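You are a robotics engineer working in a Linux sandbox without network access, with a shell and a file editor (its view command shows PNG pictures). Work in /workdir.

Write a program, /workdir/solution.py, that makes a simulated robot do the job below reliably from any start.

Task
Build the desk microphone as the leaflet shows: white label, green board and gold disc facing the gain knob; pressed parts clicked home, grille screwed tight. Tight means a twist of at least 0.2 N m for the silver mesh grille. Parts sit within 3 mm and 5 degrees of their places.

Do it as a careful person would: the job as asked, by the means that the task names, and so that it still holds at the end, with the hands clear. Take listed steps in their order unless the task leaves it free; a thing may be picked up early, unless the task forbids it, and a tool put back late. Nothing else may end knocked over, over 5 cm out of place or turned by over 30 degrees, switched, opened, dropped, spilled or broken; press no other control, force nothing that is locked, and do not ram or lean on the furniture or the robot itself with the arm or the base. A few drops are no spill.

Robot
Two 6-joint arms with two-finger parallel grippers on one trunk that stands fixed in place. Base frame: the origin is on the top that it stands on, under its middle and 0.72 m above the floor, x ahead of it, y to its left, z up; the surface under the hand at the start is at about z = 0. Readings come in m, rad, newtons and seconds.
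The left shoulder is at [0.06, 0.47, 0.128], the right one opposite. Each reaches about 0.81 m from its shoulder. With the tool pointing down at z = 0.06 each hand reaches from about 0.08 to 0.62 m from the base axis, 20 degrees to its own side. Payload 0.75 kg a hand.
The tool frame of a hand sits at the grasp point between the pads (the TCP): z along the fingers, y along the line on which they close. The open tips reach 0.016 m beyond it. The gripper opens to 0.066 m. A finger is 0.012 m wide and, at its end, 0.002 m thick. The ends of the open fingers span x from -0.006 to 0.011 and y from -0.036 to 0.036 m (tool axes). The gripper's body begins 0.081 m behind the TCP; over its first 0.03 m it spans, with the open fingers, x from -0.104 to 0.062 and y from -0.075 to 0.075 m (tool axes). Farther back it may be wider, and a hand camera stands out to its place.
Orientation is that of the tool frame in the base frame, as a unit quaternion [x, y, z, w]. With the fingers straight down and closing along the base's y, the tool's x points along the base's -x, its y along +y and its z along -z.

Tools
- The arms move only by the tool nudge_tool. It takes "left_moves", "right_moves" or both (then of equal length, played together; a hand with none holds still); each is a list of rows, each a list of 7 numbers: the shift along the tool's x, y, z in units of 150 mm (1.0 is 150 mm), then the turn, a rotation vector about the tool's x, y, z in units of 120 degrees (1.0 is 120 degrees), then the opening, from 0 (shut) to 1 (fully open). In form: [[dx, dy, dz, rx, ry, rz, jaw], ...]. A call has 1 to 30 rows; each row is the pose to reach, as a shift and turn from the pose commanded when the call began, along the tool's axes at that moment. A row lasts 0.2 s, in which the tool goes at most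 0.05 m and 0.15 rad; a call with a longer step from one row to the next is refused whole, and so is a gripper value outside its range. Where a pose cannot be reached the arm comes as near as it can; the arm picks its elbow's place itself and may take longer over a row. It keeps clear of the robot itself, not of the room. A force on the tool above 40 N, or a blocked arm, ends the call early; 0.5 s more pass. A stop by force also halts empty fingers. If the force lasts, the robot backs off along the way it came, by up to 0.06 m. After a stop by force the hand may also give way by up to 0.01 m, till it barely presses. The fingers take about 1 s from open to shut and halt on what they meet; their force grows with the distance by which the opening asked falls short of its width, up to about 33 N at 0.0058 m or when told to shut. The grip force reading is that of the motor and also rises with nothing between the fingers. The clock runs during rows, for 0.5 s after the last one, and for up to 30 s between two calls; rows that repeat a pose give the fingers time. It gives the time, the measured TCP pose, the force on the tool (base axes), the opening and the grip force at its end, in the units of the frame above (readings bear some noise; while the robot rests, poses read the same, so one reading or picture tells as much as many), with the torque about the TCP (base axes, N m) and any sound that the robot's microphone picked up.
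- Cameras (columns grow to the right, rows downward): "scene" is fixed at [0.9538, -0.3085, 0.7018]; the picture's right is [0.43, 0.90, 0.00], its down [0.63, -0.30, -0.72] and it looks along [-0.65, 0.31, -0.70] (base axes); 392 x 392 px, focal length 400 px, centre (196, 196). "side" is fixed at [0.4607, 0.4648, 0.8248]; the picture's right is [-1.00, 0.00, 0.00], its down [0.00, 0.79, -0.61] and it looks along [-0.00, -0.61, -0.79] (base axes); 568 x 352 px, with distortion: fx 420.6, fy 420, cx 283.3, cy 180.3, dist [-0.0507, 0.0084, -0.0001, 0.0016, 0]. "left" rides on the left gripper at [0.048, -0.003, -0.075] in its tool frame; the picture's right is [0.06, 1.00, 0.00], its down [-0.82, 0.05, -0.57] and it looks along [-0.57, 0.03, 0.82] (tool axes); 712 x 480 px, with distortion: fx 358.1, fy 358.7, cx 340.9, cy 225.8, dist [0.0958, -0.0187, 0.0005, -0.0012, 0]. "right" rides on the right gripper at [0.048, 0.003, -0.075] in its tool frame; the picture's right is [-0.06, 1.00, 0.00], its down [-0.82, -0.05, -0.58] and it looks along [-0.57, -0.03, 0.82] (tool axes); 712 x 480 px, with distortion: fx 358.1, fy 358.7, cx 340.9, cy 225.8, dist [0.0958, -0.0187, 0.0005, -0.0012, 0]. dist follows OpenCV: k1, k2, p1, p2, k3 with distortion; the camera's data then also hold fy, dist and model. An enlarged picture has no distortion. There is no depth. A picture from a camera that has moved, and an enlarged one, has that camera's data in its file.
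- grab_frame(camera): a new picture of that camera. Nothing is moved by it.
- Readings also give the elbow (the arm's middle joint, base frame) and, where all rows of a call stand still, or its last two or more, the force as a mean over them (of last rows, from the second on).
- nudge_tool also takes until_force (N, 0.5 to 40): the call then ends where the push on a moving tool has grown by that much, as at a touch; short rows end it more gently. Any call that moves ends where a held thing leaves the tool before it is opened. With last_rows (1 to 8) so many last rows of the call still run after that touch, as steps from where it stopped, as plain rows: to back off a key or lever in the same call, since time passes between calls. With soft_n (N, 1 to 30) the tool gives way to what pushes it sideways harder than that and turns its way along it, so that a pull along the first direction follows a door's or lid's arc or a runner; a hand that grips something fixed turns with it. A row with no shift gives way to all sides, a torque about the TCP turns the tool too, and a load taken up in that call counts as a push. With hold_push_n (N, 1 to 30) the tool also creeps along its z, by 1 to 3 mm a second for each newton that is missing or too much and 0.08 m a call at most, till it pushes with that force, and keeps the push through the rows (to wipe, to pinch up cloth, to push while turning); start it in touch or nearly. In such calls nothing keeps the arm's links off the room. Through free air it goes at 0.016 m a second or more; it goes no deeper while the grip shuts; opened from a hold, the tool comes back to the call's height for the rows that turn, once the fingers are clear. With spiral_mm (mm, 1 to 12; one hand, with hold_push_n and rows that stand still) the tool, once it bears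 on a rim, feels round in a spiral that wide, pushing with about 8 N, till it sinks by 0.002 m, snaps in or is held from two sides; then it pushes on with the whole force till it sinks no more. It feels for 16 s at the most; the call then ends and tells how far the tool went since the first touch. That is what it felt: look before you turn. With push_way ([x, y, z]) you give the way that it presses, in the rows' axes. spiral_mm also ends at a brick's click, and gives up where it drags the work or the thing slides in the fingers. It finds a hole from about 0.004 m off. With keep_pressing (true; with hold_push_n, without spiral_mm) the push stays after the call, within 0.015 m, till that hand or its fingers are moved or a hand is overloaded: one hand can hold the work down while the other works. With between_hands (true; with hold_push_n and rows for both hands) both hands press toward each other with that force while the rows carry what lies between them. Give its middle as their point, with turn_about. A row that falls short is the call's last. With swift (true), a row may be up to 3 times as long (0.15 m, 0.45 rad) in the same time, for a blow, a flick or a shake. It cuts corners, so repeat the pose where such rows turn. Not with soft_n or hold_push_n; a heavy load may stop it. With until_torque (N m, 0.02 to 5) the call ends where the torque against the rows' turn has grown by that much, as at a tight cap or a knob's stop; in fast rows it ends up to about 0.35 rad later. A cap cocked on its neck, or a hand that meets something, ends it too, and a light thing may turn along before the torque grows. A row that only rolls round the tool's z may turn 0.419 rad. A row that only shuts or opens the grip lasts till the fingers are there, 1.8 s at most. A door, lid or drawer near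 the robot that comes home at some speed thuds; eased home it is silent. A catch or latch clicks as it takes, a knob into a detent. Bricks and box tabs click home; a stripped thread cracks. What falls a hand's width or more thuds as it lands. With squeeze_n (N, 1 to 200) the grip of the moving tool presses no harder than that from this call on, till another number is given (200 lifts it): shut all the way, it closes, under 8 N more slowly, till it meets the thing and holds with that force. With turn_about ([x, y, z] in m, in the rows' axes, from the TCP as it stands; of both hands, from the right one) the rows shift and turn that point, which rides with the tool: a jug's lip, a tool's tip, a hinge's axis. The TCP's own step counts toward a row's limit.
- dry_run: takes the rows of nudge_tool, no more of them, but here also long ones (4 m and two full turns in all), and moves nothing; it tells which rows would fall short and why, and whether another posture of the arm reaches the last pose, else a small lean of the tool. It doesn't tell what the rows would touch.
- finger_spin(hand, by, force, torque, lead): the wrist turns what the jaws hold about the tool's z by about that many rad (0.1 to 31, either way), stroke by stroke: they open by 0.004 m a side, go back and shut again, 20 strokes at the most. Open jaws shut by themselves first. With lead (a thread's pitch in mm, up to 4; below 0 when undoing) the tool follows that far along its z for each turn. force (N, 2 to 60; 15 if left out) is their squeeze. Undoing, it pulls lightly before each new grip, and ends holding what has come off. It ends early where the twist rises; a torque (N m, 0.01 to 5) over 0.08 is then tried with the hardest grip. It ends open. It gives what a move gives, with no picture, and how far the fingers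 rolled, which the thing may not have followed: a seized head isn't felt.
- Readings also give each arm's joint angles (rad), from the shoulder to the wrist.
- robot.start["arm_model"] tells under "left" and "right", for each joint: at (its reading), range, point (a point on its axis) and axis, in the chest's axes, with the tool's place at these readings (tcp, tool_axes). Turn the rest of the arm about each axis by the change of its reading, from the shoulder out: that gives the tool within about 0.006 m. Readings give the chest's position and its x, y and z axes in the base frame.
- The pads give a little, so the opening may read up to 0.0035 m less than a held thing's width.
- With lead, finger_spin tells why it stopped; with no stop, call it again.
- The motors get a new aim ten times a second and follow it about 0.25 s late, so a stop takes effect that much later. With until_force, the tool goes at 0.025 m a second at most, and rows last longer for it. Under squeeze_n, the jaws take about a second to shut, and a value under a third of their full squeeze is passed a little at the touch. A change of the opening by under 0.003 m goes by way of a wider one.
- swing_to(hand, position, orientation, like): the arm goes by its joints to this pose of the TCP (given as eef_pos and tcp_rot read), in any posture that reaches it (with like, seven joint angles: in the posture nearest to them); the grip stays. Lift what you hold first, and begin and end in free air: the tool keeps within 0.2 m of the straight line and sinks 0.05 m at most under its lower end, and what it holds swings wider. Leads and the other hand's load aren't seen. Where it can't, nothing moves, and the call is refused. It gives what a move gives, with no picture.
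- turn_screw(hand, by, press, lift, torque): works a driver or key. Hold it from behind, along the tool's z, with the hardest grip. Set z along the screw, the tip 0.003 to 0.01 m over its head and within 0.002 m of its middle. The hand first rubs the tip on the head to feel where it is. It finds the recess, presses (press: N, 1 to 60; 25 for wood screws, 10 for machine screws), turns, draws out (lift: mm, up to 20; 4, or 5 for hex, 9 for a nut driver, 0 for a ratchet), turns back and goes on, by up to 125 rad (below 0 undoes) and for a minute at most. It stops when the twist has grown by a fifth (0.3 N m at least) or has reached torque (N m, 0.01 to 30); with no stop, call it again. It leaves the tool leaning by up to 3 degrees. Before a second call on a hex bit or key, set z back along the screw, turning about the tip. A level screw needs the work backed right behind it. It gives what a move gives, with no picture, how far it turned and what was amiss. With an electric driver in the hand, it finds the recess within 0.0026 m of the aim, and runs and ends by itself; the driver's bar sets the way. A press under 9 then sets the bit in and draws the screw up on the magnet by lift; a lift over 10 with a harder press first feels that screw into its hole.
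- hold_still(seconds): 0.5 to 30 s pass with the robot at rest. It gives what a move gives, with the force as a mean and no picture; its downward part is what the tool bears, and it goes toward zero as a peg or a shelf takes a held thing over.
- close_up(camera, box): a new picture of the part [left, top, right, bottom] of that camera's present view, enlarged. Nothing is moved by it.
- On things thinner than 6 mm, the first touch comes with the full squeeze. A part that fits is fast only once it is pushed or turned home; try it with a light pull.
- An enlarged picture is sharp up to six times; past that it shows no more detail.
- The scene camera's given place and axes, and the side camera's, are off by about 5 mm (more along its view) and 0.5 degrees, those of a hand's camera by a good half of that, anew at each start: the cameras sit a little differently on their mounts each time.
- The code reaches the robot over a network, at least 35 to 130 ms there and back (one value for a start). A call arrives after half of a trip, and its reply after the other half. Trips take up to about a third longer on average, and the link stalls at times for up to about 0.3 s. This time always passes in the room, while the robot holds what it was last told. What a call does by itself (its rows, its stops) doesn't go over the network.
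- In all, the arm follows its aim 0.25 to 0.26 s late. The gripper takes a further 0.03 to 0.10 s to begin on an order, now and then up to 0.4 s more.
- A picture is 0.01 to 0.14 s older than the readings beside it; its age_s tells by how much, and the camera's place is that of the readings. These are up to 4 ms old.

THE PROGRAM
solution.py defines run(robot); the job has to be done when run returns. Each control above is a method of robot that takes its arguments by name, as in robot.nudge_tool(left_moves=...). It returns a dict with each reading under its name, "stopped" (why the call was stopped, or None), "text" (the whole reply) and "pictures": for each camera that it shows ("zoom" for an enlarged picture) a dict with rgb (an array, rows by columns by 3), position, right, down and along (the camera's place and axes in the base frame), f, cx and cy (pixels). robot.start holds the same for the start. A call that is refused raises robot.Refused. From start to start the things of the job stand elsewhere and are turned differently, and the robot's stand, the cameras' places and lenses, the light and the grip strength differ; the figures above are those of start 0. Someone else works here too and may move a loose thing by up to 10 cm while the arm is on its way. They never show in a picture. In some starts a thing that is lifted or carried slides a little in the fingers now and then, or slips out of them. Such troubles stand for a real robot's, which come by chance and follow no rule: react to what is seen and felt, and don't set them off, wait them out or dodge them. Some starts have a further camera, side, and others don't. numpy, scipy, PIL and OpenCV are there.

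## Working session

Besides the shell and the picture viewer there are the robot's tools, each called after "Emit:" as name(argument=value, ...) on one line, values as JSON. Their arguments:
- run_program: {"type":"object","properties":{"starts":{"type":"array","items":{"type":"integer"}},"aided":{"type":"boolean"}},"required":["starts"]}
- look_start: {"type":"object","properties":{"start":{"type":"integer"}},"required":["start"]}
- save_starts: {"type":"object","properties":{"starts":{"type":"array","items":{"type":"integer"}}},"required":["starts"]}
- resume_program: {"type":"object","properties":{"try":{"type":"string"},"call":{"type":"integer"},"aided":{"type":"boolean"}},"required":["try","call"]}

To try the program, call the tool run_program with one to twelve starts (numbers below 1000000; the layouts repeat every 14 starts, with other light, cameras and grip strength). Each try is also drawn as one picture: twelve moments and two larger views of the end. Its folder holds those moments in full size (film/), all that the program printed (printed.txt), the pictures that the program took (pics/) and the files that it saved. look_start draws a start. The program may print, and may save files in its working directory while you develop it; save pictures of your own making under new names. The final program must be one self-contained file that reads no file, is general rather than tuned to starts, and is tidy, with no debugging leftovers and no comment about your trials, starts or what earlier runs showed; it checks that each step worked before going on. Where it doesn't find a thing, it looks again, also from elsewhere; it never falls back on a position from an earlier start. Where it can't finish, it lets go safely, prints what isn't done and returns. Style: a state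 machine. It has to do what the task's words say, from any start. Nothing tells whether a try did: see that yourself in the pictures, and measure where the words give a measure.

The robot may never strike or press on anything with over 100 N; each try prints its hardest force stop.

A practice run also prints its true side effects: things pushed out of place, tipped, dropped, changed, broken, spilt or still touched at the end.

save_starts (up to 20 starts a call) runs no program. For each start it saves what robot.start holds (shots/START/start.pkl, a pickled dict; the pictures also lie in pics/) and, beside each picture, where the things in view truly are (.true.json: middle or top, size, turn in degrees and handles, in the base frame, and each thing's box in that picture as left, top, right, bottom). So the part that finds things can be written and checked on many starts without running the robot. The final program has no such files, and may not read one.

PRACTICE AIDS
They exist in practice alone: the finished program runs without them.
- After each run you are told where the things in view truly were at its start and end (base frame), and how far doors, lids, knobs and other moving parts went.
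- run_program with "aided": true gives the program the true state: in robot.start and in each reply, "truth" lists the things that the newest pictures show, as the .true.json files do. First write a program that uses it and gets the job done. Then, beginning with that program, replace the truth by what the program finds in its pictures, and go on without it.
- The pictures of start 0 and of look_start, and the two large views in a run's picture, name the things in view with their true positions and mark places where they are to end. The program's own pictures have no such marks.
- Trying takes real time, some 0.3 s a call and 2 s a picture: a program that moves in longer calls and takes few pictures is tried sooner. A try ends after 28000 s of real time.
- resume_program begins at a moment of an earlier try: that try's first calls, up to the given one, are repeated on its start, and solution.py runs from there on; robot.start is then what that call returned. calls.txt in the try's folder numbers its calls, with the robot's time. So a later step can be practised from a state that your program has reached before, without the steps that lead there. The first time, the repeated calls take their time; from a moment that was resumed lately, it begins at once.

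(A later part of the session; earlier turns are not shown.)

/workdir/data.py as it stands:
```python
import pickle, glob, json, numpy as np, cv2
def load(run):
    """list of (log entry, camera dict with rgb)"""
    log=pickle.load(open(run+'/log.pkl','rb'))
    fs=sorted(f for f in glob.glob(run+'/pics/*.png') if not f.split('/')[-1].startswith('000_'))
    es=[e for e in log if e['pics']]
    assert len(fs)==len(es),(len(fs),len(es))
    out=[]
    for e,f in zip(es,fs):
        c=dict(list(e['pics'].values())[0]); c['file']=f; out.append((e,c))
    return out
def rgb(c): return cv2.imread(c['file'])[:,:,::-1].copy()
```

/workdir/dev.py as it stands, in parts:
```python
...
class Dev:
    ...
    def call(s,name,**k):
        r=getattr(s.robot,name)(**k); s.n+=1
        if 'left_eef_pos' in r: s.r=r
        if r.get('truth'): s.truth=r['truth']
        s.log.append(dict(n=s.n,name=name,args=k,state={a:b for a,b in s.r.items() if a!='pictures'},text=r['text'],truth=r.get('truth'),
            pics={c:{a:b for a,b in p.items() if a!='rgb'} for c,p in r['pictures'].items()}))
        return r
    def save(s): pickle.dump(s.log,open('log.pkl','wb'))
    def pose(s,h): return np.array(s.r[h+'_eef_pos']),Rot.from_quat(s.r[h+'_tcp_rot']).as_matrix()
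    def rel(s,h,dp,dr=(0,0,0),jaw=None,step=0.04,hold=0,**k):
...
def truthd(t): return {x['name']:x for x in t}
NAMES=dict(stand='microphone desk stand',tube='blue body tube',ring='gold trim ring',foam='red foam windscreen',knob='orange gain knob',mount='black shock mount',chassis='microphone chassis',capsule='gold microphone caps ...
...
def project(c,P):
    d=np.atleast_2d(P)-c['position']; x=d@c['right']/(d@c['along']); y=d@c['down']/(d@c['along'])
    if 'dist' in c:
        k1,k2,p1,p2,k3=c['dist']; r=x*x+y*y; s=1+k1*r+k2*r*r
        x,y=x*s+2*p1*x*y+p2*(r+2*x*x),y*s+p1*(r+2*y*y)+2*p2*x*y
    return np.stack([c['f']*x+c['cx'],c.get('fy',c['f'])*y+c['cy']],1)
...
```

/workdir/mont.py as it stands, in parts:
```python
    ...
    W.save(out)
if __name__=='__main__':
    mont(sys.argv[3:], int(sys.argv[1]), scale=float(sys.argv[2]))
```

View /workdir/pics/m.png

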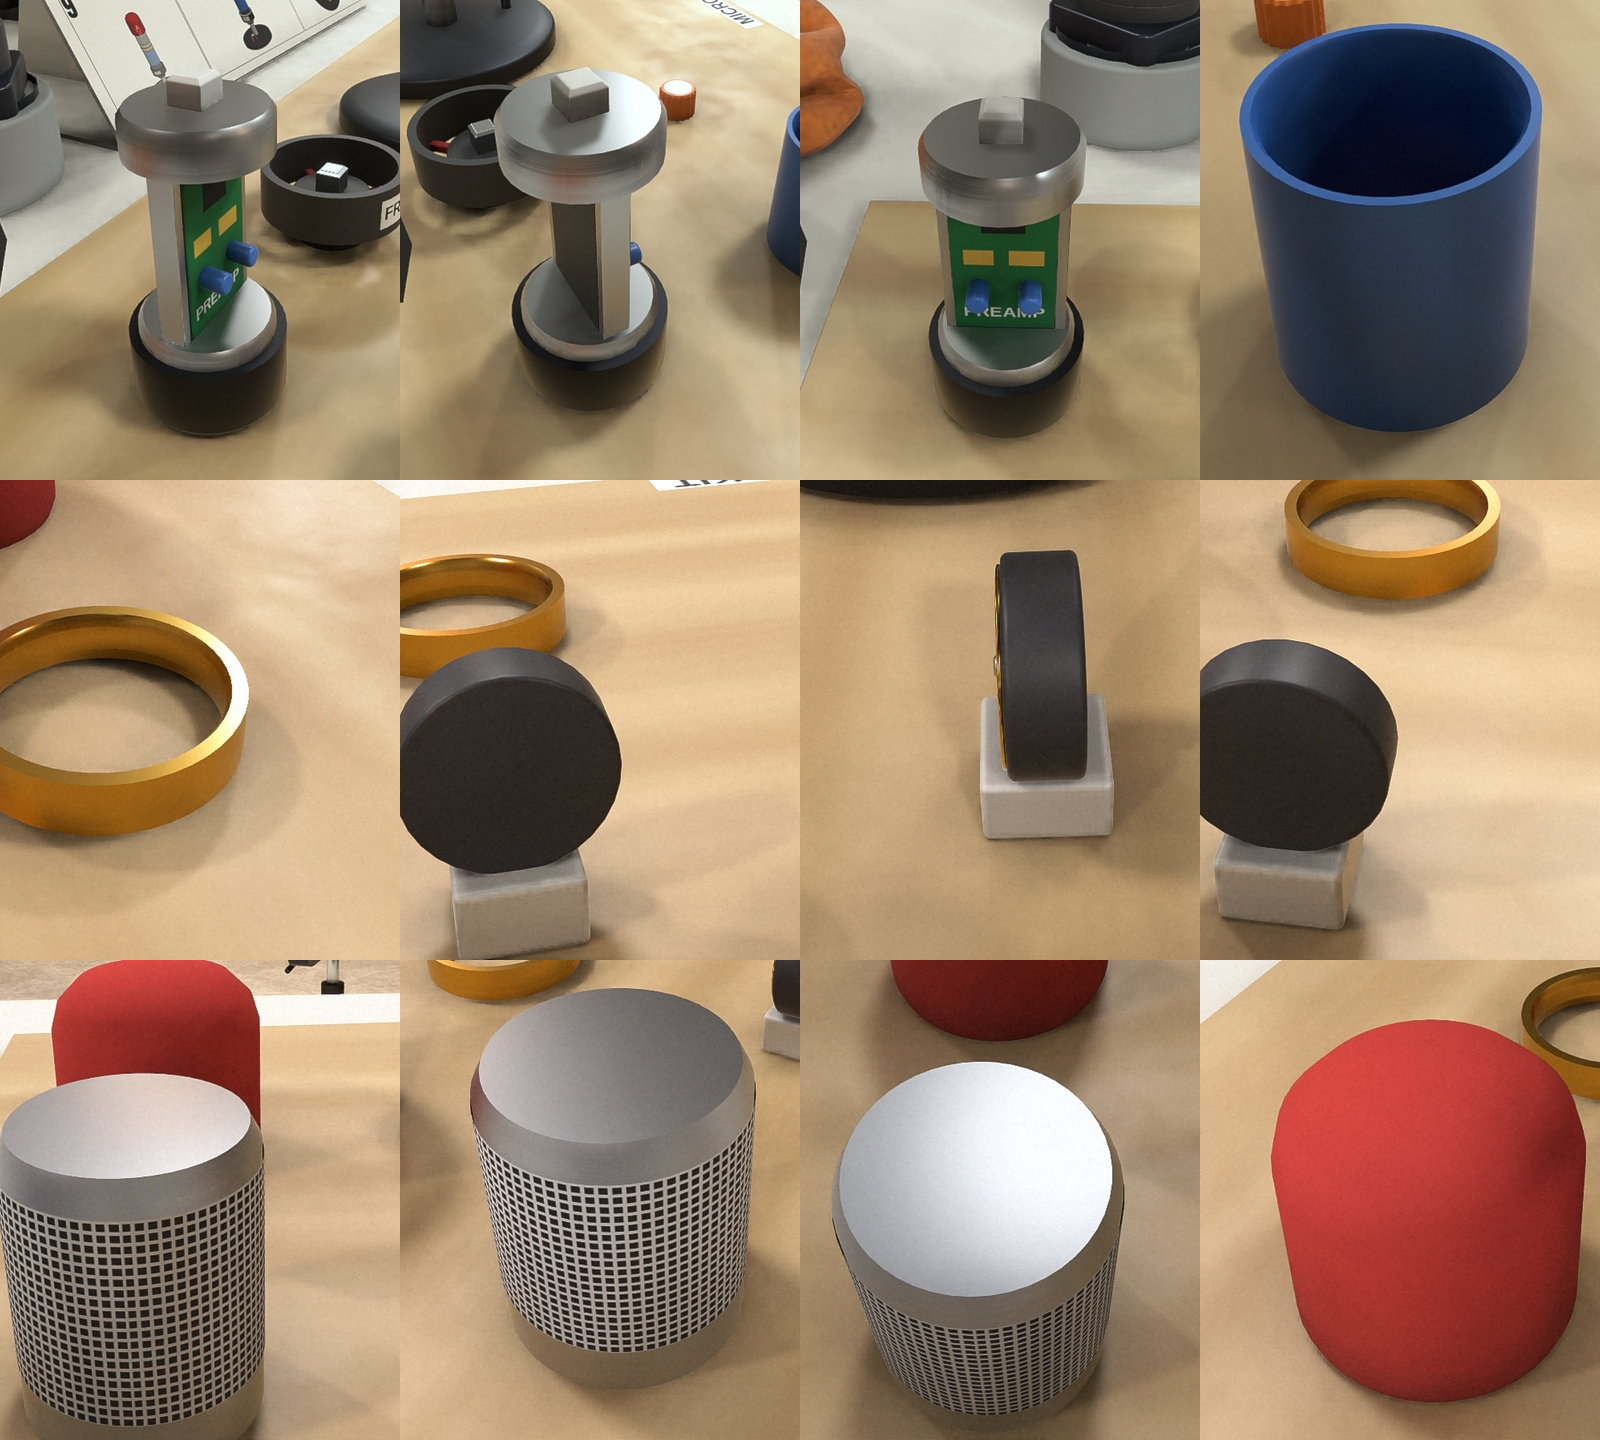

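```bash
cd /workdir; cat > vision.py <<'E'
import cv2
import numpy as np
from scipy.ndimage import maximum_filter, uniform_filter1d
from scipy.spatial import ConvexHull
from scipy.spatial.transform import Rotation

MM = 0.001
DEG = np.pi / 180
UP = np.array([0.0, 0.0, 1.0])


# ---------------------------------------------------------------- rigid poses

def pose(position=(0, 0, 0), rotation=None):
    T = np.eye(4)
    T[:3, 3] = position
    if rotation is not None:
        T[:3, :3] = rotation
    return T


def turn(vector):
    return Rotation.from_rotvec(vector).as_matrix()


def turn_vector(R):
    return Rotation.from_matrix(R).as_rotvec()


def upright(position, yaw=0.0):
    return pose(position, turn(UP * yaw))


def inverse(T):
    return pose(-T[:3, :3].T @ T[:3, 3], T[:3, :3].T)


def carry(T, points):
    return np.asarray(points) @ T[:3, :3].T + T[:3, 3]


def nudged(T, step):
    """T shifted by step[:3] and turned about its own origin by step[3:], both in base axes."""
    return pose(T[:3, 3] + step[:3], turn(step[3:]) @ T[:3, :3])


def step_between(A, B):
    """The step for which nudged(A, step) is B."""
    return np.r_[B[:3, 3] - A[:3, 3], turn_vector(B[:3, :3] @ A[:3, :3].T)]


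def unit(v):
    return v / np.maximum(np.linalg.norm(v, axis=-1, keepdims=True), 1e-12)


def wrap(angle):
    return (angle + np.pi) % (2 * np.pi) - np.pi


def yaw_of(T):
    return np.arctan2(T[1, 0] - T[0, 1], T[0, 0] + T[1, 1])


def lean_of(T):
    return np.arccos(np.clip(T[2, 2], -1, 1))


def doubt(shift, tilt, lever=(0, 0, 0)):
    """Covariance of a step: standard shifts, and standard turns about a pivot `lever` behind the origin."""
    A = np.eye(6)
    A[:3, 3:] = np.cross(np.eye(3), lever).T
    return A @ np.diag(np.r_[np.ones(3) * shift, np.ones(3) * tilt] ** 2) @ A.T


# ---------------------------------------------------------------- solids

class Lathe:
    """A surface of revolution. The (radius, height) profile, in mm, has the material on its left."""

    def __init__(self, colour, profile, place=None, smooth=False, arc=np.pi):
        self.colour, self.smooth, self.arc = colour, smooth, arc
        self.place = np.eye(4) if place is None else place
        self.profile = np.array(profile, float) * MM
        run = unit(np.diff(self.profile, axis=0))
        self.normals = np.c_[run[:, 1], -run[:, 0]]

    def cast(self, eye, rays):
        """How far along each ray the surface is first met."""
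        o, d = carry(inverse(self.place), eye), rays @ self.place[:3, :3]
        first = np.full(len(d), np.inf)
        with np.errstate(all="ignore"):
            for (r0, z0), (r1, z1) in zip(self.profile[:-1], self.profile[1:]):
                if abs(z1 - z0) < 1e-7:
                    t = (z0 - o[2]) / d[:, 2]
                    r = np.hypot(o[0] + t * d[:, 0], o[1] + t * d[:, 1])
                    first = np.where((t > 0) & (t < first) & ((r - r0) * (r - r1) <= 0), t, first)
                    continue
                slope = (r1 - r0) / (z1 - z0)
                r, dr = r0 + slope * (o[2] - z0), slope * d[:, 2]
                a = d[:, 0] ** 2 + d[:, 1] ** 2 - dr ** 2
                b = o[0] * d[:, 0] + o[1] * d[:, 1] - r * dr
                root = np.sqrt(b * b - a * (o[0] ** 2 + o[1] ** 2 - r * r))
                for t in ((-b - root) / a, (-b + root) / a):
                    z = o[2] + t * d[:, 2]
                    met = (t > 0) & (t < first) & ((z - z0) * (z - z1) <= 0)
                    if self.arc < np.pi:
                        met &= abs(np.arctan2(o[0] + t * d[:, 0], -o[1] - t * d[:, 1])) < self.arc
                    first = np.where(met, t, first)
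        return first

    def edges(self, eye, spacing):
        """Rows of point, tangent, outward direction and weight along the rims and outlines."""
        o, rows = carry(inverse(self.place), eye), []
        closed = np.allclose(self.profile[0], self.profile[-1])
        last = len(self.normals) - 1

        def add(angle, r, z, tangent, normal, weight):
            out = np.c_[np.sin(angle), -np.cos(angle), 0 * angle]
            if tangent is None:
                along = np.cross(UP, out)
            else:
                along = out * tangent[0] + UP * tangent[1]
            rows.append(np.c_[out * np.c_[r] + UP * np.c_[z], along, out * normal[0] + UP * normal[1], weight + 0 * angle])

        for i, (r, z) in enumerate(self.profile[:-1] if closed else self.profile):
            if r < 1e-6:
                continue
            sides = self.normals[[i - 1 if i or closed else 0, min(i, last)]]
            count = int(2 * self.arc * r / spacing) + 6
            angle = ((np.arange(count) + 0.5) / count * 2 - 1) * self.arc
            reach = o[0] * np.sin(angle) - o[1] * np.cos(angle) - r
            faces = sum((n[0] * reach + n[1] * (o[2] - z) > 0).astype(int) for n in sides)
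            add(angle, r, z, None, unit(sides.sum(0)), np.array([0, 1, 0 if self.smooth else 0.6])[faces])
        for p, q, n in zip(self.profile[:-1], self.profile[1:], self.normals):
            if n[0] < 1e-3:
                continue
            count = int(np.linalg.norm(q - p) / spacing + 0.5)
            r, z = (p + np.c_[(np.arange(count) + 0.5) / max(count, 1)] * (q - p)).T
            cosine = (n[0] * p[0] + n[1] * (p[1] - o[2])) / (n[0] * max(np.hypot(o[0], o[1]), 1e-9))
            for side in (-1, 1):
                if self.arc < np.pi:
                    add(np.full(count, side * self.arc), r, z, unit(q - p), n, 1.0)
                else:
                    angle = np.arctan2(o[0], -o[1]) + side * np.arccos(np.clip(cosine, -1, 1))
                    add(np.full(count, angle), r, z, unit(q - p), n, float(abs(cosine) < 1))
        return moved_edges(self.place, np.concatenate(rows))

    def corners(self):
        angle = np.arange(12) * np.pi / 6
        return carry(self.place, [(r * np.sin(a), r * np.cos(a), z) for r, z in self.profile for a in angle])


class Block:
    """A convex solid with flat faces, given by its corners in mm."""

    def __init__(self, colour, corners):
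        self.colour = colour
        self.points = np.array(corners, float) * MM
        hull = ConvexHull(self.points)
        self.planes = np.unique(hull.equations.round(7), axis=0)
        self.creases = []
        for i, (face, beside) in enumerate(zip(hull.simplices, hull.neighbors)):
            for k, j in enumerate(beside):
                if i < j and hull.equations[i, :3] @ hull.equations[j, :3] < 0.995:
                    self.creases.append((*sorted(np.delete(face, k)), hull.equations[i], hull.equations[j]))
        self.creases.sort(key=lambda crease: crease[:2])

    def cast(self, eye, rays):
        gap, rate = self.planes @ np.r_[eye, 1], rays @ self.planes[:, :3].T
        t = -gap / np.where(abs(rate) < 1e-12, 1e-12, rate)
        enter = np.where(rate <= -1e-12, t, 0).max(1)
        leave = np.where(rate > -1e-12, t, np.inf).min(1)
        return np.where(enter < leave, enter, np.inf)

    def edges(self, eye, spacing):
        rows = []
        for i, j, a, b in self.creases:
            p, q = self.points[i], self.points[j]
            count = int(np.linalg.norm(q - p) / spacing + 0.5)
            faces = int(a @ np.r_[eye, 1] > 0) + int(b @ np.r_[eye, 1] > 0)
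            rest = np.r_[unit(q - p), unit(a[:3] + b[:3]), (0, 1, 0.6)[faces]]
            rows.append(np.c_[p + np.c_[(np.arange(count) + 0.5) / max(count, 1)] * (q - p), np.tile(rest, (count, 1))])
        return np.concatenate(rows)

    def corners(self):
        return self.points


def moved_edges(T, rows):
    R = T[:3, :3]
    return np.c_[carry(T, rows[:, :3]), rows[:, 3:6] @ R.T, rows[:, 6:9] @ R.T, rows[:, 9]]


def box(colour, xs, ys, zs):
    return Block(colour, [(x, y, z) for x in xs for y in ys for z in zs])


def peg(colour, half, foot, top, chamfer):
    levels = ((half, foot), (half, top - chamfer), (half - chamfer, top))
    return Block(colour, [(x * h, y * h, z) for h, z in levels for x in (-1, 1) for y in (-1, 1)])


def rod(colour, radius, foot, top, place=None):
    return Lathe(colour, [(0, foot), (radius, foot), (radius, top), (0, top)], place)


def sleeve(colour, inner, outer, foot, top):
    return Lathe(colour, [(inner, foot), (outer, foot), (outer, top), (inner, top), (inner, foot)])


def placed(solids, T):
    """A body: a list of (solid, pose) pairs."""
    return [(solid, T) for solid in solids]


def shifted(body, T):
    return [(solid, T @ at) for solid, at in body]


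def cast(body, eye, rays):
    """For each ray, how far it goes before it meets the body, and the number of the solid that it meets."""
    if not body:
        return np.full(len(rays), np.inf), np.zeros(len(rays), int)
    each = np.array([solid.cast(carry(inverse(at), eye), rays @ at[:3, :3]) for solid, at in body])
    return each.min(0), each.argmin(0)


def corners(body):
    return np.concatenate([carry(at, solid.corners()) for solid, at in body])


# ---------------------------------------------------------------- pictures

class Picture:
    """An undistorted picture with its camera; `screen` is whatever may hide things in it."""

    def __init__(self, rgb, camera, f, centre, screen=()):
        self.rgb, self.camera, self.f, self.centre = rgb, camera, f, np.array(centre, float)
        self.eye, self.screen = camera[:3, 3], list(screen)
        self.size = np.array(rgb.shape[1::-1])
        self.smooth = cv2.GaussianBlur(rgb.astype(np.float32), (0, 0), 0.8)
        self.slopes = [cv2.Sobel(self.smooth, cv2.CV_32F, *order, scale=1 / 8) for order in ((1, 0), (0, 1))]

    def reduced(self, factor):
        size = np.maximum((self.size / factor).round().astype(int), 8)
        scale = size[0] / self.size[0]
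        rgb = cv2.warpAffine(cv2.GaussianBlur(self.rgb, (0, 0), 0.4 * factor),
                             np.array([[scale, 0, 0], [0, scale, 0]]), tuple(int(v) for v in size))
        return Picture(rgb, self.camera, self.f * scale, self.centre * scale, self.screen)

    def project(self, points):
        local = carry(inverse(self.camera), points)
        return self.centre + self.f * local[..., :2] / np.maximum(local[..., 2:], 1e-3)

    def rays(self, pixels):
        return np.c_[(pixels - self.centre) / self.f, np.ones(len(pixels))] @ self.camera[:3, :3].T

    def holds(self, pixels, border=3):
        return ((pixels > border) & (pixels < self.size - 1 - border)).all(-1)

    def pixel_rates(self, points, origin):
        """How the pixels of points change with a step of their body about its origin."""
        local = carry(inverse(self.camera), points)
        axes = self.camera[:3, :3].T
        rate = self.f / local[:, 2, None, None] * (axes[:2] - local[:, :2, None] / local[:, 2, None, None] * axes[2])
        return np.concatenate([rate, np.cross((points - origin)[:, None], rate)], 2)


def sample(image, pixels):
    return cv2.remap(image, pixels.astype(np.float32), None, cv2.INTER_LINEAR, borderMode=cv2.BORDER_CONSTANT)


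class Outline:
    """The edges that a body at pose T shows in a picture, as points with normals."""

    def __init__(self, picture, body, T, spacing=5.0, border=3):
        self.picture = picture
        body = shifted(body, T)
        distance = np.linalg.norm(corners(body) - picture.eye, axis=1).mean()
        rows = np.concatenate([moved_edges(at, solid.edges(carry(inverse(at), picture.eye), spacing * distance / picture.f))
                               for solid, at in body])
        shown = (rows[:, 9] > 0) & picture.holds(picture.project(rows[:, :3]), border)
        probe = rows[shown, :3] + 0.2 * MM * rows[shown, 6:9]
        shown[shown] = cast(body + picture.screen, picture.eye, probe - picture.eye)[0] > 1
        self.shown, rows = shown, rows[shown]
        self.points, self.pixels = rows[:, :3], picture.project(rows[:, :3])
        self.rates = picture.pixel_rates(self.points, T[:3, 3])
        along = np.einsum("nij,nj->ni", self.rates[:, :, :3], rows[:, 3:6])
        self.weights = rows[:, 9] * np.minimum(np.linalg.norm(along, axis=1) * distance / picture.f + 0.2, 1)
        self.tangents = unit(along)
        self.normals = self.tangents[:, ::-1] * (-1, 1)
        self.jacobian = np.einsum("ni,nij->nj", self.normals, self.rates)

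    def candidates(self, reach, keep=6):
        """Offsets and strengths (0 to 1) of the picture's edges along each normal."""
        offsets = np.arange(-reach - 1, reach + 1.1, 0.5)
        line = self.pixels[:, None] + offsets[:, None] * self.normals[:, None]
        gx, gy = (sum(sample(slope, line + k * self.tangents[:, None]) for k in (-1.5, 0, 1.5)) / 3
                  for slope in self.picture.slopes)
        across, along = (np.sqrt(((gx * v[:, 0, None, None] + gy * v[:, 1, None, None]) ** 2).mean(2))
                         for v in (self.normals, self.tangents))
        contrast = np.maximum(across - 1.5 * along - 0.4 * uniform_filter1d(across, 21, axis=1) - 0.3, 0)
        before, here, after = across[:, :-2], across[:, 1:-1], across[:, 2:]
        strength = np.where((here > before) & (here >= after), (contrast / (contrast + 3.0))[:, 1:-1], 0)
        places = offsets[1:-1] + 0.25 * (before - after) / np.minimum(before - 2 * here + after, -1e-6)
        best = np.argsort(-strength, axis=1)[:, :keep]
        strength = np.take_along_axis(strength, best, 1)
        return np.where(strength > 0, np.take_along_axis(places, best, 1), 1e3), strength


class Fit:
    """A fitted pose with its covariance, the share of the model's edges that were found, and their number."""

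    def __init__(self, T, cov, support=0.0, count=0):
        self.T, self.cov, self.support, self.count = T, cov, support, count


def refine(pictures, body, T, prior, cov, scatter=None, rounds=3):
    """Pulls the body's edges onto the pictures' edges, from T and from starts scattered about it."""
    stiffness, rng = np.linalg.inv(cov), np.random.default_rng(0)
    fit = Fit(T, cov)
    for _ in range(rounds):
        outlines = [o for o in (Outline(p, body, fit.T) for p in pictures) if len(o.points)]
        if sum(len(o.points) for o in outlines) < 12:
            return Fit(T, cov)
        J = np.concatenate([o.jacobian for o in outlines])
        weights = np.concatenate([o.weights for o in outlines])
        spread = 0.5 if scatter is None else np.percentile(np.sqrt(np.einsum("ni,ij,nj->n", J, scatter, J)), 80)
        places, strengths = map(np.concatenate, zip(*(o.candidates(int(min(3 * spread + 3, 30))) for o in outlines)))
        off, trust = step_between(prior, fit.T), min(1.0, 120 / weights.sum())

        def match(steps, width):
            miss = places - (steps @ J.T)[:, :, None]
            pull = strengths * np.exp(-0.5 * (miss / width) ** 2)
            best = pull.argmax(2)[:, :, None]
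            return np.take_along_axis(pull, best, 2)[:, :, 0] * weights, np.take_along_axis(miss, best, 2)[:, :, 0]

        def merit(steps, width):
            return match(steps, width)[0].sum(1) * trust - 0.5 * np.einsum("ki,ij,kj->k", steps + off, stiffness, steps + off)

        steps = np.zeros((1, 6))
        widths = [1.5, 1.0, 0.8]
        if scatter is not None:
            width = max(1.5, spread / 2)
            steps = np.r_[steps, rng.multivariate_normal(np.zeros(6), scatter, 400, method="eigh")]
            steps = steps[np.argsort(-merit(steps, width))[:16]]
            widths = list(np.geomspace(width, 0.8, 8))
        for width in widths:
            pull, miss = match(steps, width)
            pull *= trust / width ** 2
            H = np.einsum("kn,ni,nj->kij", pull, J, J, optimize=True) + stiffness
            steps = steps + np.linalg.solve(H, ((pull * miss) @ J - (steps + off) @ stiffness)[:, :, None])[:, :, 0]
        best = merit(steps, 1.0).argmax()
        support = match(steps[best:best + 1], 1.0)[0].sum() / weights.sum()
        fit = Fit(nudged(fit.T, steps[best]), np.linalg.inv(H[best]), support, len(J))
        scatter = None
    return fit


def best_shifts(picture, outline, reach, count):
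    """The shifts in the picture at which the outline finds most edges of its own direction."""
    gx, gy = picture.slopes
    maps, pad = [], reach + 40
    for angle in np.arange(8) * np.pi / 8:
        c, s = np.float32(np.cos(angle)), np.float32(np.sin(angle))
        contrast = np.maximum(np.sqrt(((c * gx + s * gy) ** 2).mean(2)) - np.sqrt(((c * gy - s * gx) ** 2).mean(2)), 0)
        strength = cv2.GaussianBlur(cv2.dilate(contrast / (contrast + 5), np.ones((3, 3))), (0, 0), 0.8)
        maps.append(np.pad(strength - 0.5 * cv2.blur(strength, (15, 15)), pad, constant_values=0.05))
    bins = np.round(np.arctan2(outline.normals[:, 1], outline.normals[:, 0]) * 8 / np.pi).astype(int) % 8
    score = np.zeros((2 * reach + 1, 2 * reach + 1))
    for (u, v), k, weight in zip(outline.pixels.round().astype(int) + pad, bins, outline.weights):
        score += weight * maps[k][v - reach:v + reach + 1, u - reach:u + reach + 1]
    rows, columns = np.nonzero(score == maximum_filter(score, 7))
    order = np.argsort(-score[rows, columns])[:count]
    return np.c_[columns[order], rows[order]] - reach


def locate(picture, body, T, cov, tries=4):
    """Finds the body in the picture, given a guess T of covariance cov."""
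    outline = Outline(picture, body, T)
    if len(outline.points) < 12:
        return Fit(T, cov)
    rate = outline.rates.mean(0)
    common = rate @ cov @ rate.T
    spread = np.sqrt(np.linalg.eigvalsh(common)[-1])
    if spread < 3:
        return refine([picture], body, T, T, cov, cov)
    extent = np.ptp(outline.pixels, axis=0).max()
    factor = np.clip(min(spread / 5, extent / 70), 1, 4)
    small = picture.reduced(factor) if factor > 1.2 else picture
    factor = picture.f / small.f
    gain = cov @ rate.T @ np.linalg.inv(common + np.eye(2) * (1.5 * factor) ** 2)
    rest = cov - gain @ rate @ cov
    shifts = best_shifts(small, Outline(small, body, T, 3.0, -10), int(min(3.5 * spread / factor + 2, 150)), tries)
    fits = [refine([small], body, nudged(T, gain @ shift * factor), T, cov, rest, 2) for shift in shifts]
    stiffness = np.linalg.inv(cov)

    def worth(fit):
        off = step_between(T, fit.T)
        return fit.support * min(1.0, 0.5 + fit.count / max(f.count + 1 for f in fits)) - 0.002 * off @ stiffness @ off

    best = max(fits, key=worth)
    return refine([picture], body, best.T, T, cov, 4 * best.cov)
E
cat > shapes_dev.py <<'E'
from vision import *
FACE=lambda z: pose((0,0,z*MM),turn((np.pi/2,0,0)))   # local z -> -y (front)
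D0=dict(
 stand=dict(R=66,h=12,c=1.0,rp=9,hp=50,pw=5,H=60,pc=1,sy=40,sr=3,sh=21),
 knob=dict(R=8.8,hs=12.8,rt=8,ht=13.7,rc=6.8,H=14),
 mount=dict(R=29,ri=25.5,z0=12,H=32,rh=16,hh=18,pw=5,ph=28,pc=1,l0=15,l1=29,la=32),
 chassis=dict(R=23,hc=26,rs=20,hs=31,fx=17,fy=4,f0=80,rf=20,f1=90.5,rt=19,f2=92,pw=5,H=98,pc=1),
 tube=dict(R=23.5,ri=21,H=50),
 ring=dict(R=24.5,ri=21.5,H=10),
 capsule=dict(bw=9,bh=10,R=15,t=5,zc=25,rg=13,tg=5.5),
 grille=dict(R=23.5,m0=11,m1=50,rt=20.5,H=57,c0=51),
 foam=dict(R=29,h1=45,r2=26,h2=52.5,r3=18,H=57),
)
class A:
    def __init__(s,d): s.__dict__.update(d)
def build(k,d):
    d=A(d)
    if k=='stand': S=[Lathe('black',[(0,0),(d.R,0),(d.R,d.h-d.c),(d.R-d.c,d.h),(0,d.h)],smooth=True),rod('black',d.rp,d.h,d.hp),peg('silver',d.pw,d.hp,d.H,d.pc),rod('silver',d.sr,d.h,d.sh,pose((0,-d.sy*MM,0)))]
    if k=='knob': S=[Lathe('orange',[(0,0),(d.R,0),(d.R,d.hs),(d.rt,d.ht),(0,d.ht)],smooth=True),Lathe('silver',[(d.rc,d.H),(0,d.H)])]
    if k=='mount': S=[sleeve('black',d.ri,d.R,d.z0,d.H),rod('black',d.rh,0,d.hh),peg('silver',d.pw,d.hh,d.ph,d.pc),Lathe('white',[(d.R+.1,d.l0),(d.R+.1,d.l1)],arc=d.la*DEG)]
    if k=='chassis': S=[rod('black',d.R,0,d.hc),rod('silver',d.rs,d.hc,d.hs),box('silver',(-d.fx,d.fx),(-d.fy,d.fy),(d.hs,d.f0)),Lathe('silver',[(0,d.f0),(d.rf,d.f0),(d.rf,d.f1),(d.rt,d.f2),(0,d.f2)]),peg('silver',d.pw,d.f2,d.H,d.pc)]
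    if k=='tube': S=[sleeve('blue',d.ri,d.R,0,d.H)]
    if k=='ring': S=[sleeve('gold',d.ri,d.R,0,d.H)]
    if k=='capsule': S=[box('white',(-d.bw,d.bw),(-d.bw,d.bw),(0,d.bh)),rod('black',d.R,-d.t,d.t,FACE(d.zc)),Lathe('gold',[(d.rg,d.tg),(0,d.tg)],FACE(d.zc))]
    if k=='grille': S=[Lathe('silver',[(0,0),(d.R,0),(d.R,d.c0),(d.rt,d.H),(0,d.H)])]
    if k=='foam': S=[Lathe('red',[(0,0),(d.R,0),(d.R,d.h1),(d.r2,d.h2),(d.r3,d.H),(0,d.H)],smooth=True)]
    if k=='board': S=[box('wood',(-300,300),(-150,150),(-7,0))]
    return placed(S,np.eye(4))
LAY=dict(stand=(0,.04),tube=(-.235,-.04),ring=(.14,-.04),foam=(.235,-.04),knob=(-.13,-.04),mount=(-.14,.06),chassis=(-.235,.06),capsule=(.14,.06),grille=(.235,.06),board=(0,0))
def fingers(w,grow=1.5):
    out=[]
    for s in(-1,1):
        h=w/MM/2
        out.append(Block('black',[(x,s*y,z) for xs,ys,z in (((-6-grow,11+grow),(h-grow,h+3+grow),16+grow),((-25,25),(h-grow,h+55),-81)) for x in xs for y in ys]))
    return out
def tool_of(st,h): return pose(st[h+'_eef_pos'],Rotation.from_quat(st[h+'_tcp_rot']).as_matrix())
def topic(c,rgb,screen=()):
    u,_,v=np.linalg.svd(np.c_[c['right'],c['down'],c['along']]); cam=pose(c['position'],u@v)
    if 'dist' in c:
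        K=np.array([[c['f'],0,c['cx']-.5],[0,c['fy'],c['cy']-.5],[0,0,1]]); K2=K.copy(); K2[1,1]=c['f']
        rgb=cv2.undistort(rgb,K,np.array(c['dist']),None,K2)
    return Picture(rgb,cam,c['f'],(c['cx']-.5,c['cy']-.5),screen)
def draw(pic,items,scale=1):
    im=cv2.resize(pic.rgb,None,fx=scale,fy=scale,interpolation=cv2.INTER_CUBIC)
    for body,T,col in items:
        o=Outline(pic,body,T,3.0/scale)
        for u in ((o.pixels+.5)*scale-.5).round().astype(int): im[u[1],u[0]]=col; im[u[1],min(u[0]+1,im.shape[1]-1)]=col
    return im
def sheet(ims,cols,out='/workdir/pics/m.png',scale=1,texts=None):
    h=max(i.shape[0] for i in ims); w=max(i.shape[1] for i in ims)
    W=np.zeros((h*((len(ims)+cols-1)//cols),w*cols,3),np.uint8)
    for i,im in enumerate(ims):
        im=np.ascontiguousarray(im)
        if texts: cv2.putText(im,texts[i],(4,16),0,0.55,(255,0,255),2)
        W[h*(i//cols):h*(i//cols)+im.shape[0],w*(i%cols):w*(i%cols)+im.shape[1]]=im
    if scale!=1: W=cv2.resize(W,None,fx=scale,fy=scale,interpolation=cv2.INTER_AREA)
    cv2.imwrite(out,W[:,:,::-1])
E
cat > t1.py <<'E'
from shapes_dev import *
from data import *
from dev import NAMES,truthd
import time,pickle
out=[]
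for run in ('runs/005_start13','runs/005_start0'):
  D=load(run)
  for e,c in D:
    k=e.get('part')
    if not k: continue
    h=e['args']['camera']; tool=tool_of(e['state'],h)
    pic=topic(c,rgb(c),placed(fingers(0.066,3),tool))
    t=truthd(e['truth'] or []).get(NAMES[k])
    if t is None: print('no truth',k); continue
    T=upright([*t['centre'][:2],0.007],t['yaw']*DEG); body=build(k,D0[k])
    t0=time.time(); f=locate(pic,body,T,doubt(0.005,3*DEG,T[:3,3]-pic.eye))
    s=step_between(T,f.T)
    print(run[-2:],c['file'][-12:-9],h,k,'sup %.2f n %d'%(f.support,f.count),(s[:3]/MM).round(1),(s[3:]/DEG).round(1),'%.2fs'%(time.time()-t0))
    out.append(dict(run=run,k=k,h=h,c=c,tool=tool,T=f.T,T0=T,e=e,sup=f.support))
pickle.dump(out,open('fits1.pkl','wb'))
E
python3 t1.py
```

```text
13 011 right stand sup 0.63 n 339 [ 0.8  1.2 -0.7] [-0.3 -0.6 -0.1] 0.14s
13 018 right stand sup 0.64 n 333 [2.3 1.6 0.8] [ 0.2 -1.4 -2. ] 0.12s
13 025 right stand sup 0.63 n 333 [ 3.4 -0.9 -6. ] [-1.2 -0.9 -1.7] 0.12s
13 032 right stand sup 0.72 n 326 [ 3.8 -0.7 -1.9] [-0.5 -1.9  0.2] 0.12s
13 039 right knob sup 0.64 n 216 [ 1.5 -2.7  2.2] [ 0.3 -0.6 -0.4] 0.11s
13 046 right knob sup 0.52 n 291 [ 2.6 -3.7 -1.5] [-0.6 -0.5 -0.1] 0.11s
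13 053 right knob sup 0.39 n 284 [ 2.2 -1.9  0.8] [-0.7 -1.3  0.2] 0.10s
13 060 right mount sup 0.59 n 709 [ 2.9 -3.2 -4.3] [-1.  -0.6  0.5] 0.20s
13 067 right mount sup 0.54 n 854 [ 2.7 -1.6 -4.2] [-1.1 -1.   0. ] 0.21s
13 074 right mount sup 0.58 n 941 [ 2.4  0.1 -0.9] [-0.4 -1.8  1.5] 0.22s
13 081 right chassis sup 0.37 n 558 [ 2.3  3.2 -3. ] [ 0.8 -0.9 -1.6] 0.15s
13 088 right chassis sup 0.37 n 599 [ 0.8  4.3 -0.9] [ 0.7 -1.2 -1.5] 0.16s
13 095 right chassis sup 0.40 n 544 [ 3.5 -1.5 -6.7] [-1.  -1.   0.3] 0.16s
13 102 right chassis sup 0.44 n 553 [ 6.7 -0.1 -3.9] [-1.1 -1.7 -1.2] 0.15s
13 109 right tube sup 0.51 n 515 [ 3.6  0.5 -1.5] [-0.6 -0.6 -0.4] 0.11s
13 116 right tube sup 0.49 n 511 [ 4.2  2.8 -0.6] [ 0.2 -1.1  0.3] 0.10s
13 123 right tube sup 0.46 n 495 [ 1.8 -1.3 -5.4] [-0.4 -0.2 -0.2] 0.10s
13 130 right tube sup 0.55 n 560 [ 5.8 -0.9 -1.9] [-0.5 -1.8  0. ] 0.12s
13 138 left stand sup 0.68 n 296 [ 4.2 16.5 -9.5] [1.  4.6 4.5] 0.12s
13 145 left stand sup 0.65 n 333 [-7.2  8.   6.2] [0.9 5.2 1.5] 0.12s
13 152 left stand sup 0.72 n 272 [ 3.9 22.1 -7.8] [1.3 3.1 6. ] 0.11s
13 158 left stand sup 0.76 n 293 [-3.7 15.3 -0.4] [1.5 3.5 3.9] 0.12s
13 165 left ring sup 0.63 n 456 [  9.5  21.1 -13.9] [-0.1  3.9  6.7] 0.11s
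13 172 left ring sup 0.62 n 473 [-7.5  0.5  5.1] [-1.2  5.1  1.6] 0.11s
13 179 left ring sup 0.63 n 518 [ 1.6 18.5 -5.2] [0.3 2.4 4.4] 0.12s
13 185 left ring sup 0.58 n 510 [-4.4 11.3 -3.8] [0.6 3.5 3.6] 0.11s
13 192 left capsule sup 0.54 n 347 [ 3.4 13.2 -7.6] [0.1 4.3 4.9] 0.11s
13 199 left capsule sup 0.62 n 312 [-5.5  4.6  7.2] [-0.8  6.   3. ] 0.10s
13 205 left capsule sup 0.46 n 345 [ 2.5 15.3 -7. ] [-0.5  3.6  3.5] 0.10s
13 212 left capsule sup 0.47 n 313 [-4.1  9.8 -4. ] [1.2 3.2 4.3] 0.11s
13 218 left grille sup 0.58 n 378 [ 0.4 11.3 -9.2] [-1.7  3.6  4.8] 0.10s
13 225 left grille sup 0.45 n 447 [-6.  -1.   4.9] [-2.4  5.2  1.9] 0.10s
13 232 left grille sup 0.55 n 421 [-2.4 18.3 -5.1] [0.8 1.3 4.4] 0.10s
13 238 left grille sup 0.44 n 459 [-6.9  6.9 -0.9] [-0.6  3.5  2.9] 0.11s
13 245 left foam sup 0.56 n 220 [ -2.8  13.9 -13.4] [-1.3  4.8  4.8] 0.08s
13 251 left foam sup 0.40 n 294 [-8.1  1.9  3.2] [-1.7  5.2  1.8] 0.08s
13 258 left foam sup 0.44 n 264 [-6.7 18.8 -9.5] [0.6 1.6 4.7] 0.08s
t0 011 right stand sup 0.66 n 285 [  1.4  -6.7 -10.8] [-3.5 -1.5  2.4] 0.11s
t0 018 right stand sup 0.64 n 333 [ 5.8 -8.2 -2.3] [-3.8 -0.9  2.7] 0.12s
t0 026 right stand sup 0.67 n 312 [-0.3 -8.9 -8.7] [-1.5 -0.6  3.1] 0.12s
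t0 033 right stand sup 0.72 n 288 [  2.3 -11.   -4.8] [-2.6 -0.6  3.3] 0.11s
t0 039 right knob sup 0.40 n 215 [ -6.6  -4.8 -10.1] [-3.  -1.2  2.1] 0.10s
t0 046 right knob sup 0.47 n 215 [ 0.4 -5.4  1.5] [-4.6 -0.9  1.9] 0.10s
t0 053 right mount sup 0.54 n 391 [ -9.4  -2.6 -12.3] [-3.1 -0.4  3. ] 0.13s
t0 060 right mount sup 0.57 n 337 [ 0.1 -6.1 -3.9] [-4.  -0.3  2.1] 0.12s
t0 067 right mount sup 0.58 n 536 [ -9.8  -4.5 -10.9] [-2.2 -0.3  2.7] 0.16s
t0 074 right mount sup 0.53 n 379 [-6.3 -8.1 -5.6] [-2.5  0.1  3.7] 0.14s
t0 081 right chassis sup 0.37 n 551 [ -0.3  -4.7 -10.6] [-3.2 -0.9  2.4] 0.15s
t0 088 right chassis sup 0.38 n 593 [ 0.5 -6.9 -3.8] [-3.5  0.9  2.4] 0.18s
t0 095 right chassis sup 0.36 n 576 [-2.6 -5.3 -8.5] [-1.5 -0.   2.7] 0.19s
t0 102 right chassis sup 0.38 n 553 [-4.8 -9.6 -6.3] [-2.8  1.5  1.7] 0.18s
t0 109 right tube sup 0.46 n 453 [ 4.1 -7.5 -4.3] [-4.6 -0.3  1.3] 0.11s
t0 116 right tube sup 0.46 n 485 [ 1.3 -7.4 -3.5] [-4.1  0.3  1.4] 0.10s
t0 124 left stand sup 0.64 n 316 [  0.3   6.1 -11.7] [ 2.2 -0.8 -0.8] 0.12s
t0 131 left stand sup 0.71 n 321 [ -2.    9.3 -10.3] [ 1.6 -0.2 -3.1] 0.13s
t0 138 left stand sup 0.69 n 332 [ 5.3  5.3 -7.4] [ 2.4 -0.5 -1.5] 0.14s
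t0 145 left ring sup 0.67 n 458 [ -7.6   2.2 -13.3] [ 1.2 -0.1 -1.8] 0.12s
t0 151 left ring sup 0.57 n 545 [-1.5  8.8 -8.3] [ 1.   0.5 -1.6] 0.14s
t0 159 left ring sup 0.63 n 510 [11.1  6.2 -4.6] [ 2.3 -0.3 -1.8] 0.13s
t0 165 left ring sup 0.52 n 549 [ 1.1  7.9 -7.9] [2.2 0.6 1. ] 0.12s
t0 172 left capsule sup 0.50 n 412 [  1.4   5.  -15.4] [ 3.1 -0.2 -2. ] 0.13s
t0 179 left capsule sup 0.44 n 464 [ 0.  10.3 -8.3] [ 2.  -0.6 -2.9] 0.13s
t0 185 left capsule sup 0.61 n 259 [ 4.   7.3 -9.3] [ 1.3 -1.7 -2.7] 0.13s
t0 192 left capsule sup 0.59 n 421 [ 1.6  9.1 -6.5] [ 1.3 -0.4 -2.8] 0.13s
t0 198 left grille sup 0.53 n 375 [  5.4   7.1 -11.5] [ 1.3 -2.2  0.6] 0.10s
t0 205 left grille sup 0.44 n 376 [-1.9 12.6 -9.6] [ 0.3  0.8 -2. ] 0.10s
t0 212 left grille sup 0.45 n 421 [ 7.6  7.5 -8.9] [ 1.7 -1.8  1.2] 0.11s
t0 218 left grille sup 0.43 n 444 [ 2.5 11.4 -7.7] [ 1.4 -0.4  0.9] 0.10s
t0 225 left foam sup 0.51 n 234 [  1.    7.6 -13.1] [ 2.7 -0.5  0.2] 0.08s
t0 231 left foam sup 0.51 n 227 [ -3.4  10.9 -12.2] [ 1.7 -0.  -1.6] 0.08s
t0 238 left foam sup 0.42 n 278 [ 9.7  5.5 -8. ] [ 2.2 -1.4 -0.3] 0.09s
t0 244 left foam sup 0.59 n 265 [  0.5  10.2 -10.6] [2.1 0.3 0.9] 0.09s
```

```bash
cd /workdir; cat > dimfit.py <<'E'
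from shapes_dev import *
from data import *
import pickle,sys
def allrows(pic,body,T,sp):
    b=shifted(body,T)
    return np.concatenate([moved_edges(at,s.edges(carry(inverse(at),pic.eye),sp)) for s,at in b])
def dimfit(k,d0,items,fixed,builder=build,widths=(6,5,4,3,2.5,2,1.5,1.2,1,1)):
    d=dict(d0); keys=[x for x in d if x not in fixed]
    for width in widths:
        H=np.eye(len(keys))*1e-1; g=np.zeros(len(keys)); back=[]
        body=builder(k,d); bodies=[builder(k,{**d,x:d[x]+1e-4}) for x in keys]
        for it in items:
            pic,T=it['pic'],it['T']
            o=Outline(pic,body,T); sp=5*np.linalg.norm(corners(shifted(body,T))-pic.eye,axis=1).mean()/pic.f
            base=allrows(pic,body,T,sp); Jd=[]
            for b in bodies:
                r=allrows(pic,b,T,sp)
                Jd.append(((pic.project(r[o.shown,:3])-o.pixels)*o.normals).sum(1)/1e-4 if len(r)==len(base) else np.zeros(len(o.pixels)))
            Jd=np.array(Jd).T; pl,st=o.candidates(int(3*width)+2)
            pull=st*np.exp(-.5*(pl/width)**2); b=pull.argmax(1); i=np.arange(len(b)); w=pull[i,b]*o.weights; m=pl[i,b]
            Jp=o.jacobian; Hp=(Jp.T*w)@Jp+np.diag([1e3]*3+[30]*3); C=(Jp.T*w)@Jd; gp=Jp.T@(w*m)
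            H+=(Jd.T*w)@Jd-C.T@np.linalg.solve(Hp,C); g+=Jd.T@(w*m)-C.T@np.linalg.solve(Hp,gp); back.append((Hp,C,gp))
            it['sup']=w.sum()/o.weights.sum()
        s=np.linalg.solve(H,g)
        for x,v in zip(keys,s): d[x]+=v
        for it,(Hp,C,gp) in zip(items,back): it['T']=nudged(it['T'],np.linalg.solve(Hp,gp-C@s))
    sd=dict(zip(keys,np.sqrt(np.diag(np.linalg.inv(H)))))
    print(k,'dict('+','.join('%s=%.2f'%(x,v) for x,v in d.items())+')','weak:',[x for x in keys if sd[x]>0.15],'sup',np.round([it['sup'] for it in items],2))
    return d
if __name__=='__main__':
    F=pickle.load(open('fits1.pkl','rb'))
    FIX=dict(stand=['R'],knob=['H'],mount=['R'],chassis=['H'],tube=['H'],ring=['R'],capsule=['R'],grille=['R'],foam=['R'])
    ims=[]
    for k in sys.argv[1:]:
        items=[f for f in F if f['k']==k]
        for f in items: f['pic']=topic(f['c'],rgb(f['c']),placed(fingers(0.066,3),f['tool']))
        d=dimfit(k,D0[k],items,FIX[k])
        for f in items[1:3]:
            u=f['pic'].project(f['T'][:3,3])[0]; x=int(np.clip(u-240,0,712-480))
            ims.append(draw(f['pic'],[(build(k,d),f['T'],(0,255,0))])[::-1,x:x+480][:,::-1])
    sheet(ims,4)
E
python3 dimfit.py stand mount chassis capsule grille foam
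```

```text
stand dict(R=66.00,h=9.91,c=0.61,rp=9.02,hp=48.82,pw=4.94,H=58.57,pc=1.19,sy=40.16,sr=2.87,sh=23.22) weak: ['h', 'c'] sup [0.69 0.69 0.7  0.76 0.69 0.71 0.74 0.81 0.69 0.69 0.68 0.76 0.7  0.74
 0.76]
mount dict(R=29.00,ri=25.42,z0=11.76,H=31.69,rh=15.62,hh=19.50,pw=4.94,ph=28.27,pc=-0.00,l0=15.39,l1=27.51,la=30.48) weak: [] sup [0.74 0.67 0.65 0.64 0.68 0.69 0.61]
chassis dict(R=23.50,hc=23.64,rs=20.73,hs=27.66,fx=17.79,fy=4.03,f0=77.87,rf=20.79,f1=91.01,rt=19.89,f2=91.33,pw=5.31,H=98.00,pc=-0.00) weak: [] sup [0.42 0.41 0.46 0.46 0.41 0.46 0.38 0.43]
capsule dict(bw=9.08,bh=10.18,R=15.00,t=4.90,zc=25.27,rg=13.79,tg=5.52) weak: [] sup [0.56 0.6  0.52 0.56 0.56 0.59 0.59 0.55]
grille dict(R=23.50,m0=11.00,m1=50.00,rt=21.15,H=56.01,c0=50.05) weak: ['m0', 'm1'] sup [0.7  0.58 0.62 0.61 0.66 0.58 0.56 0.56]
foam dict(R=29.00,h1=38.39,r2=27.07,h2=45.38,r3=21.57,H=51.06) weak: [] sup [0.85 0.75 0.78 0.79 0.79 0.78 0.83]
```

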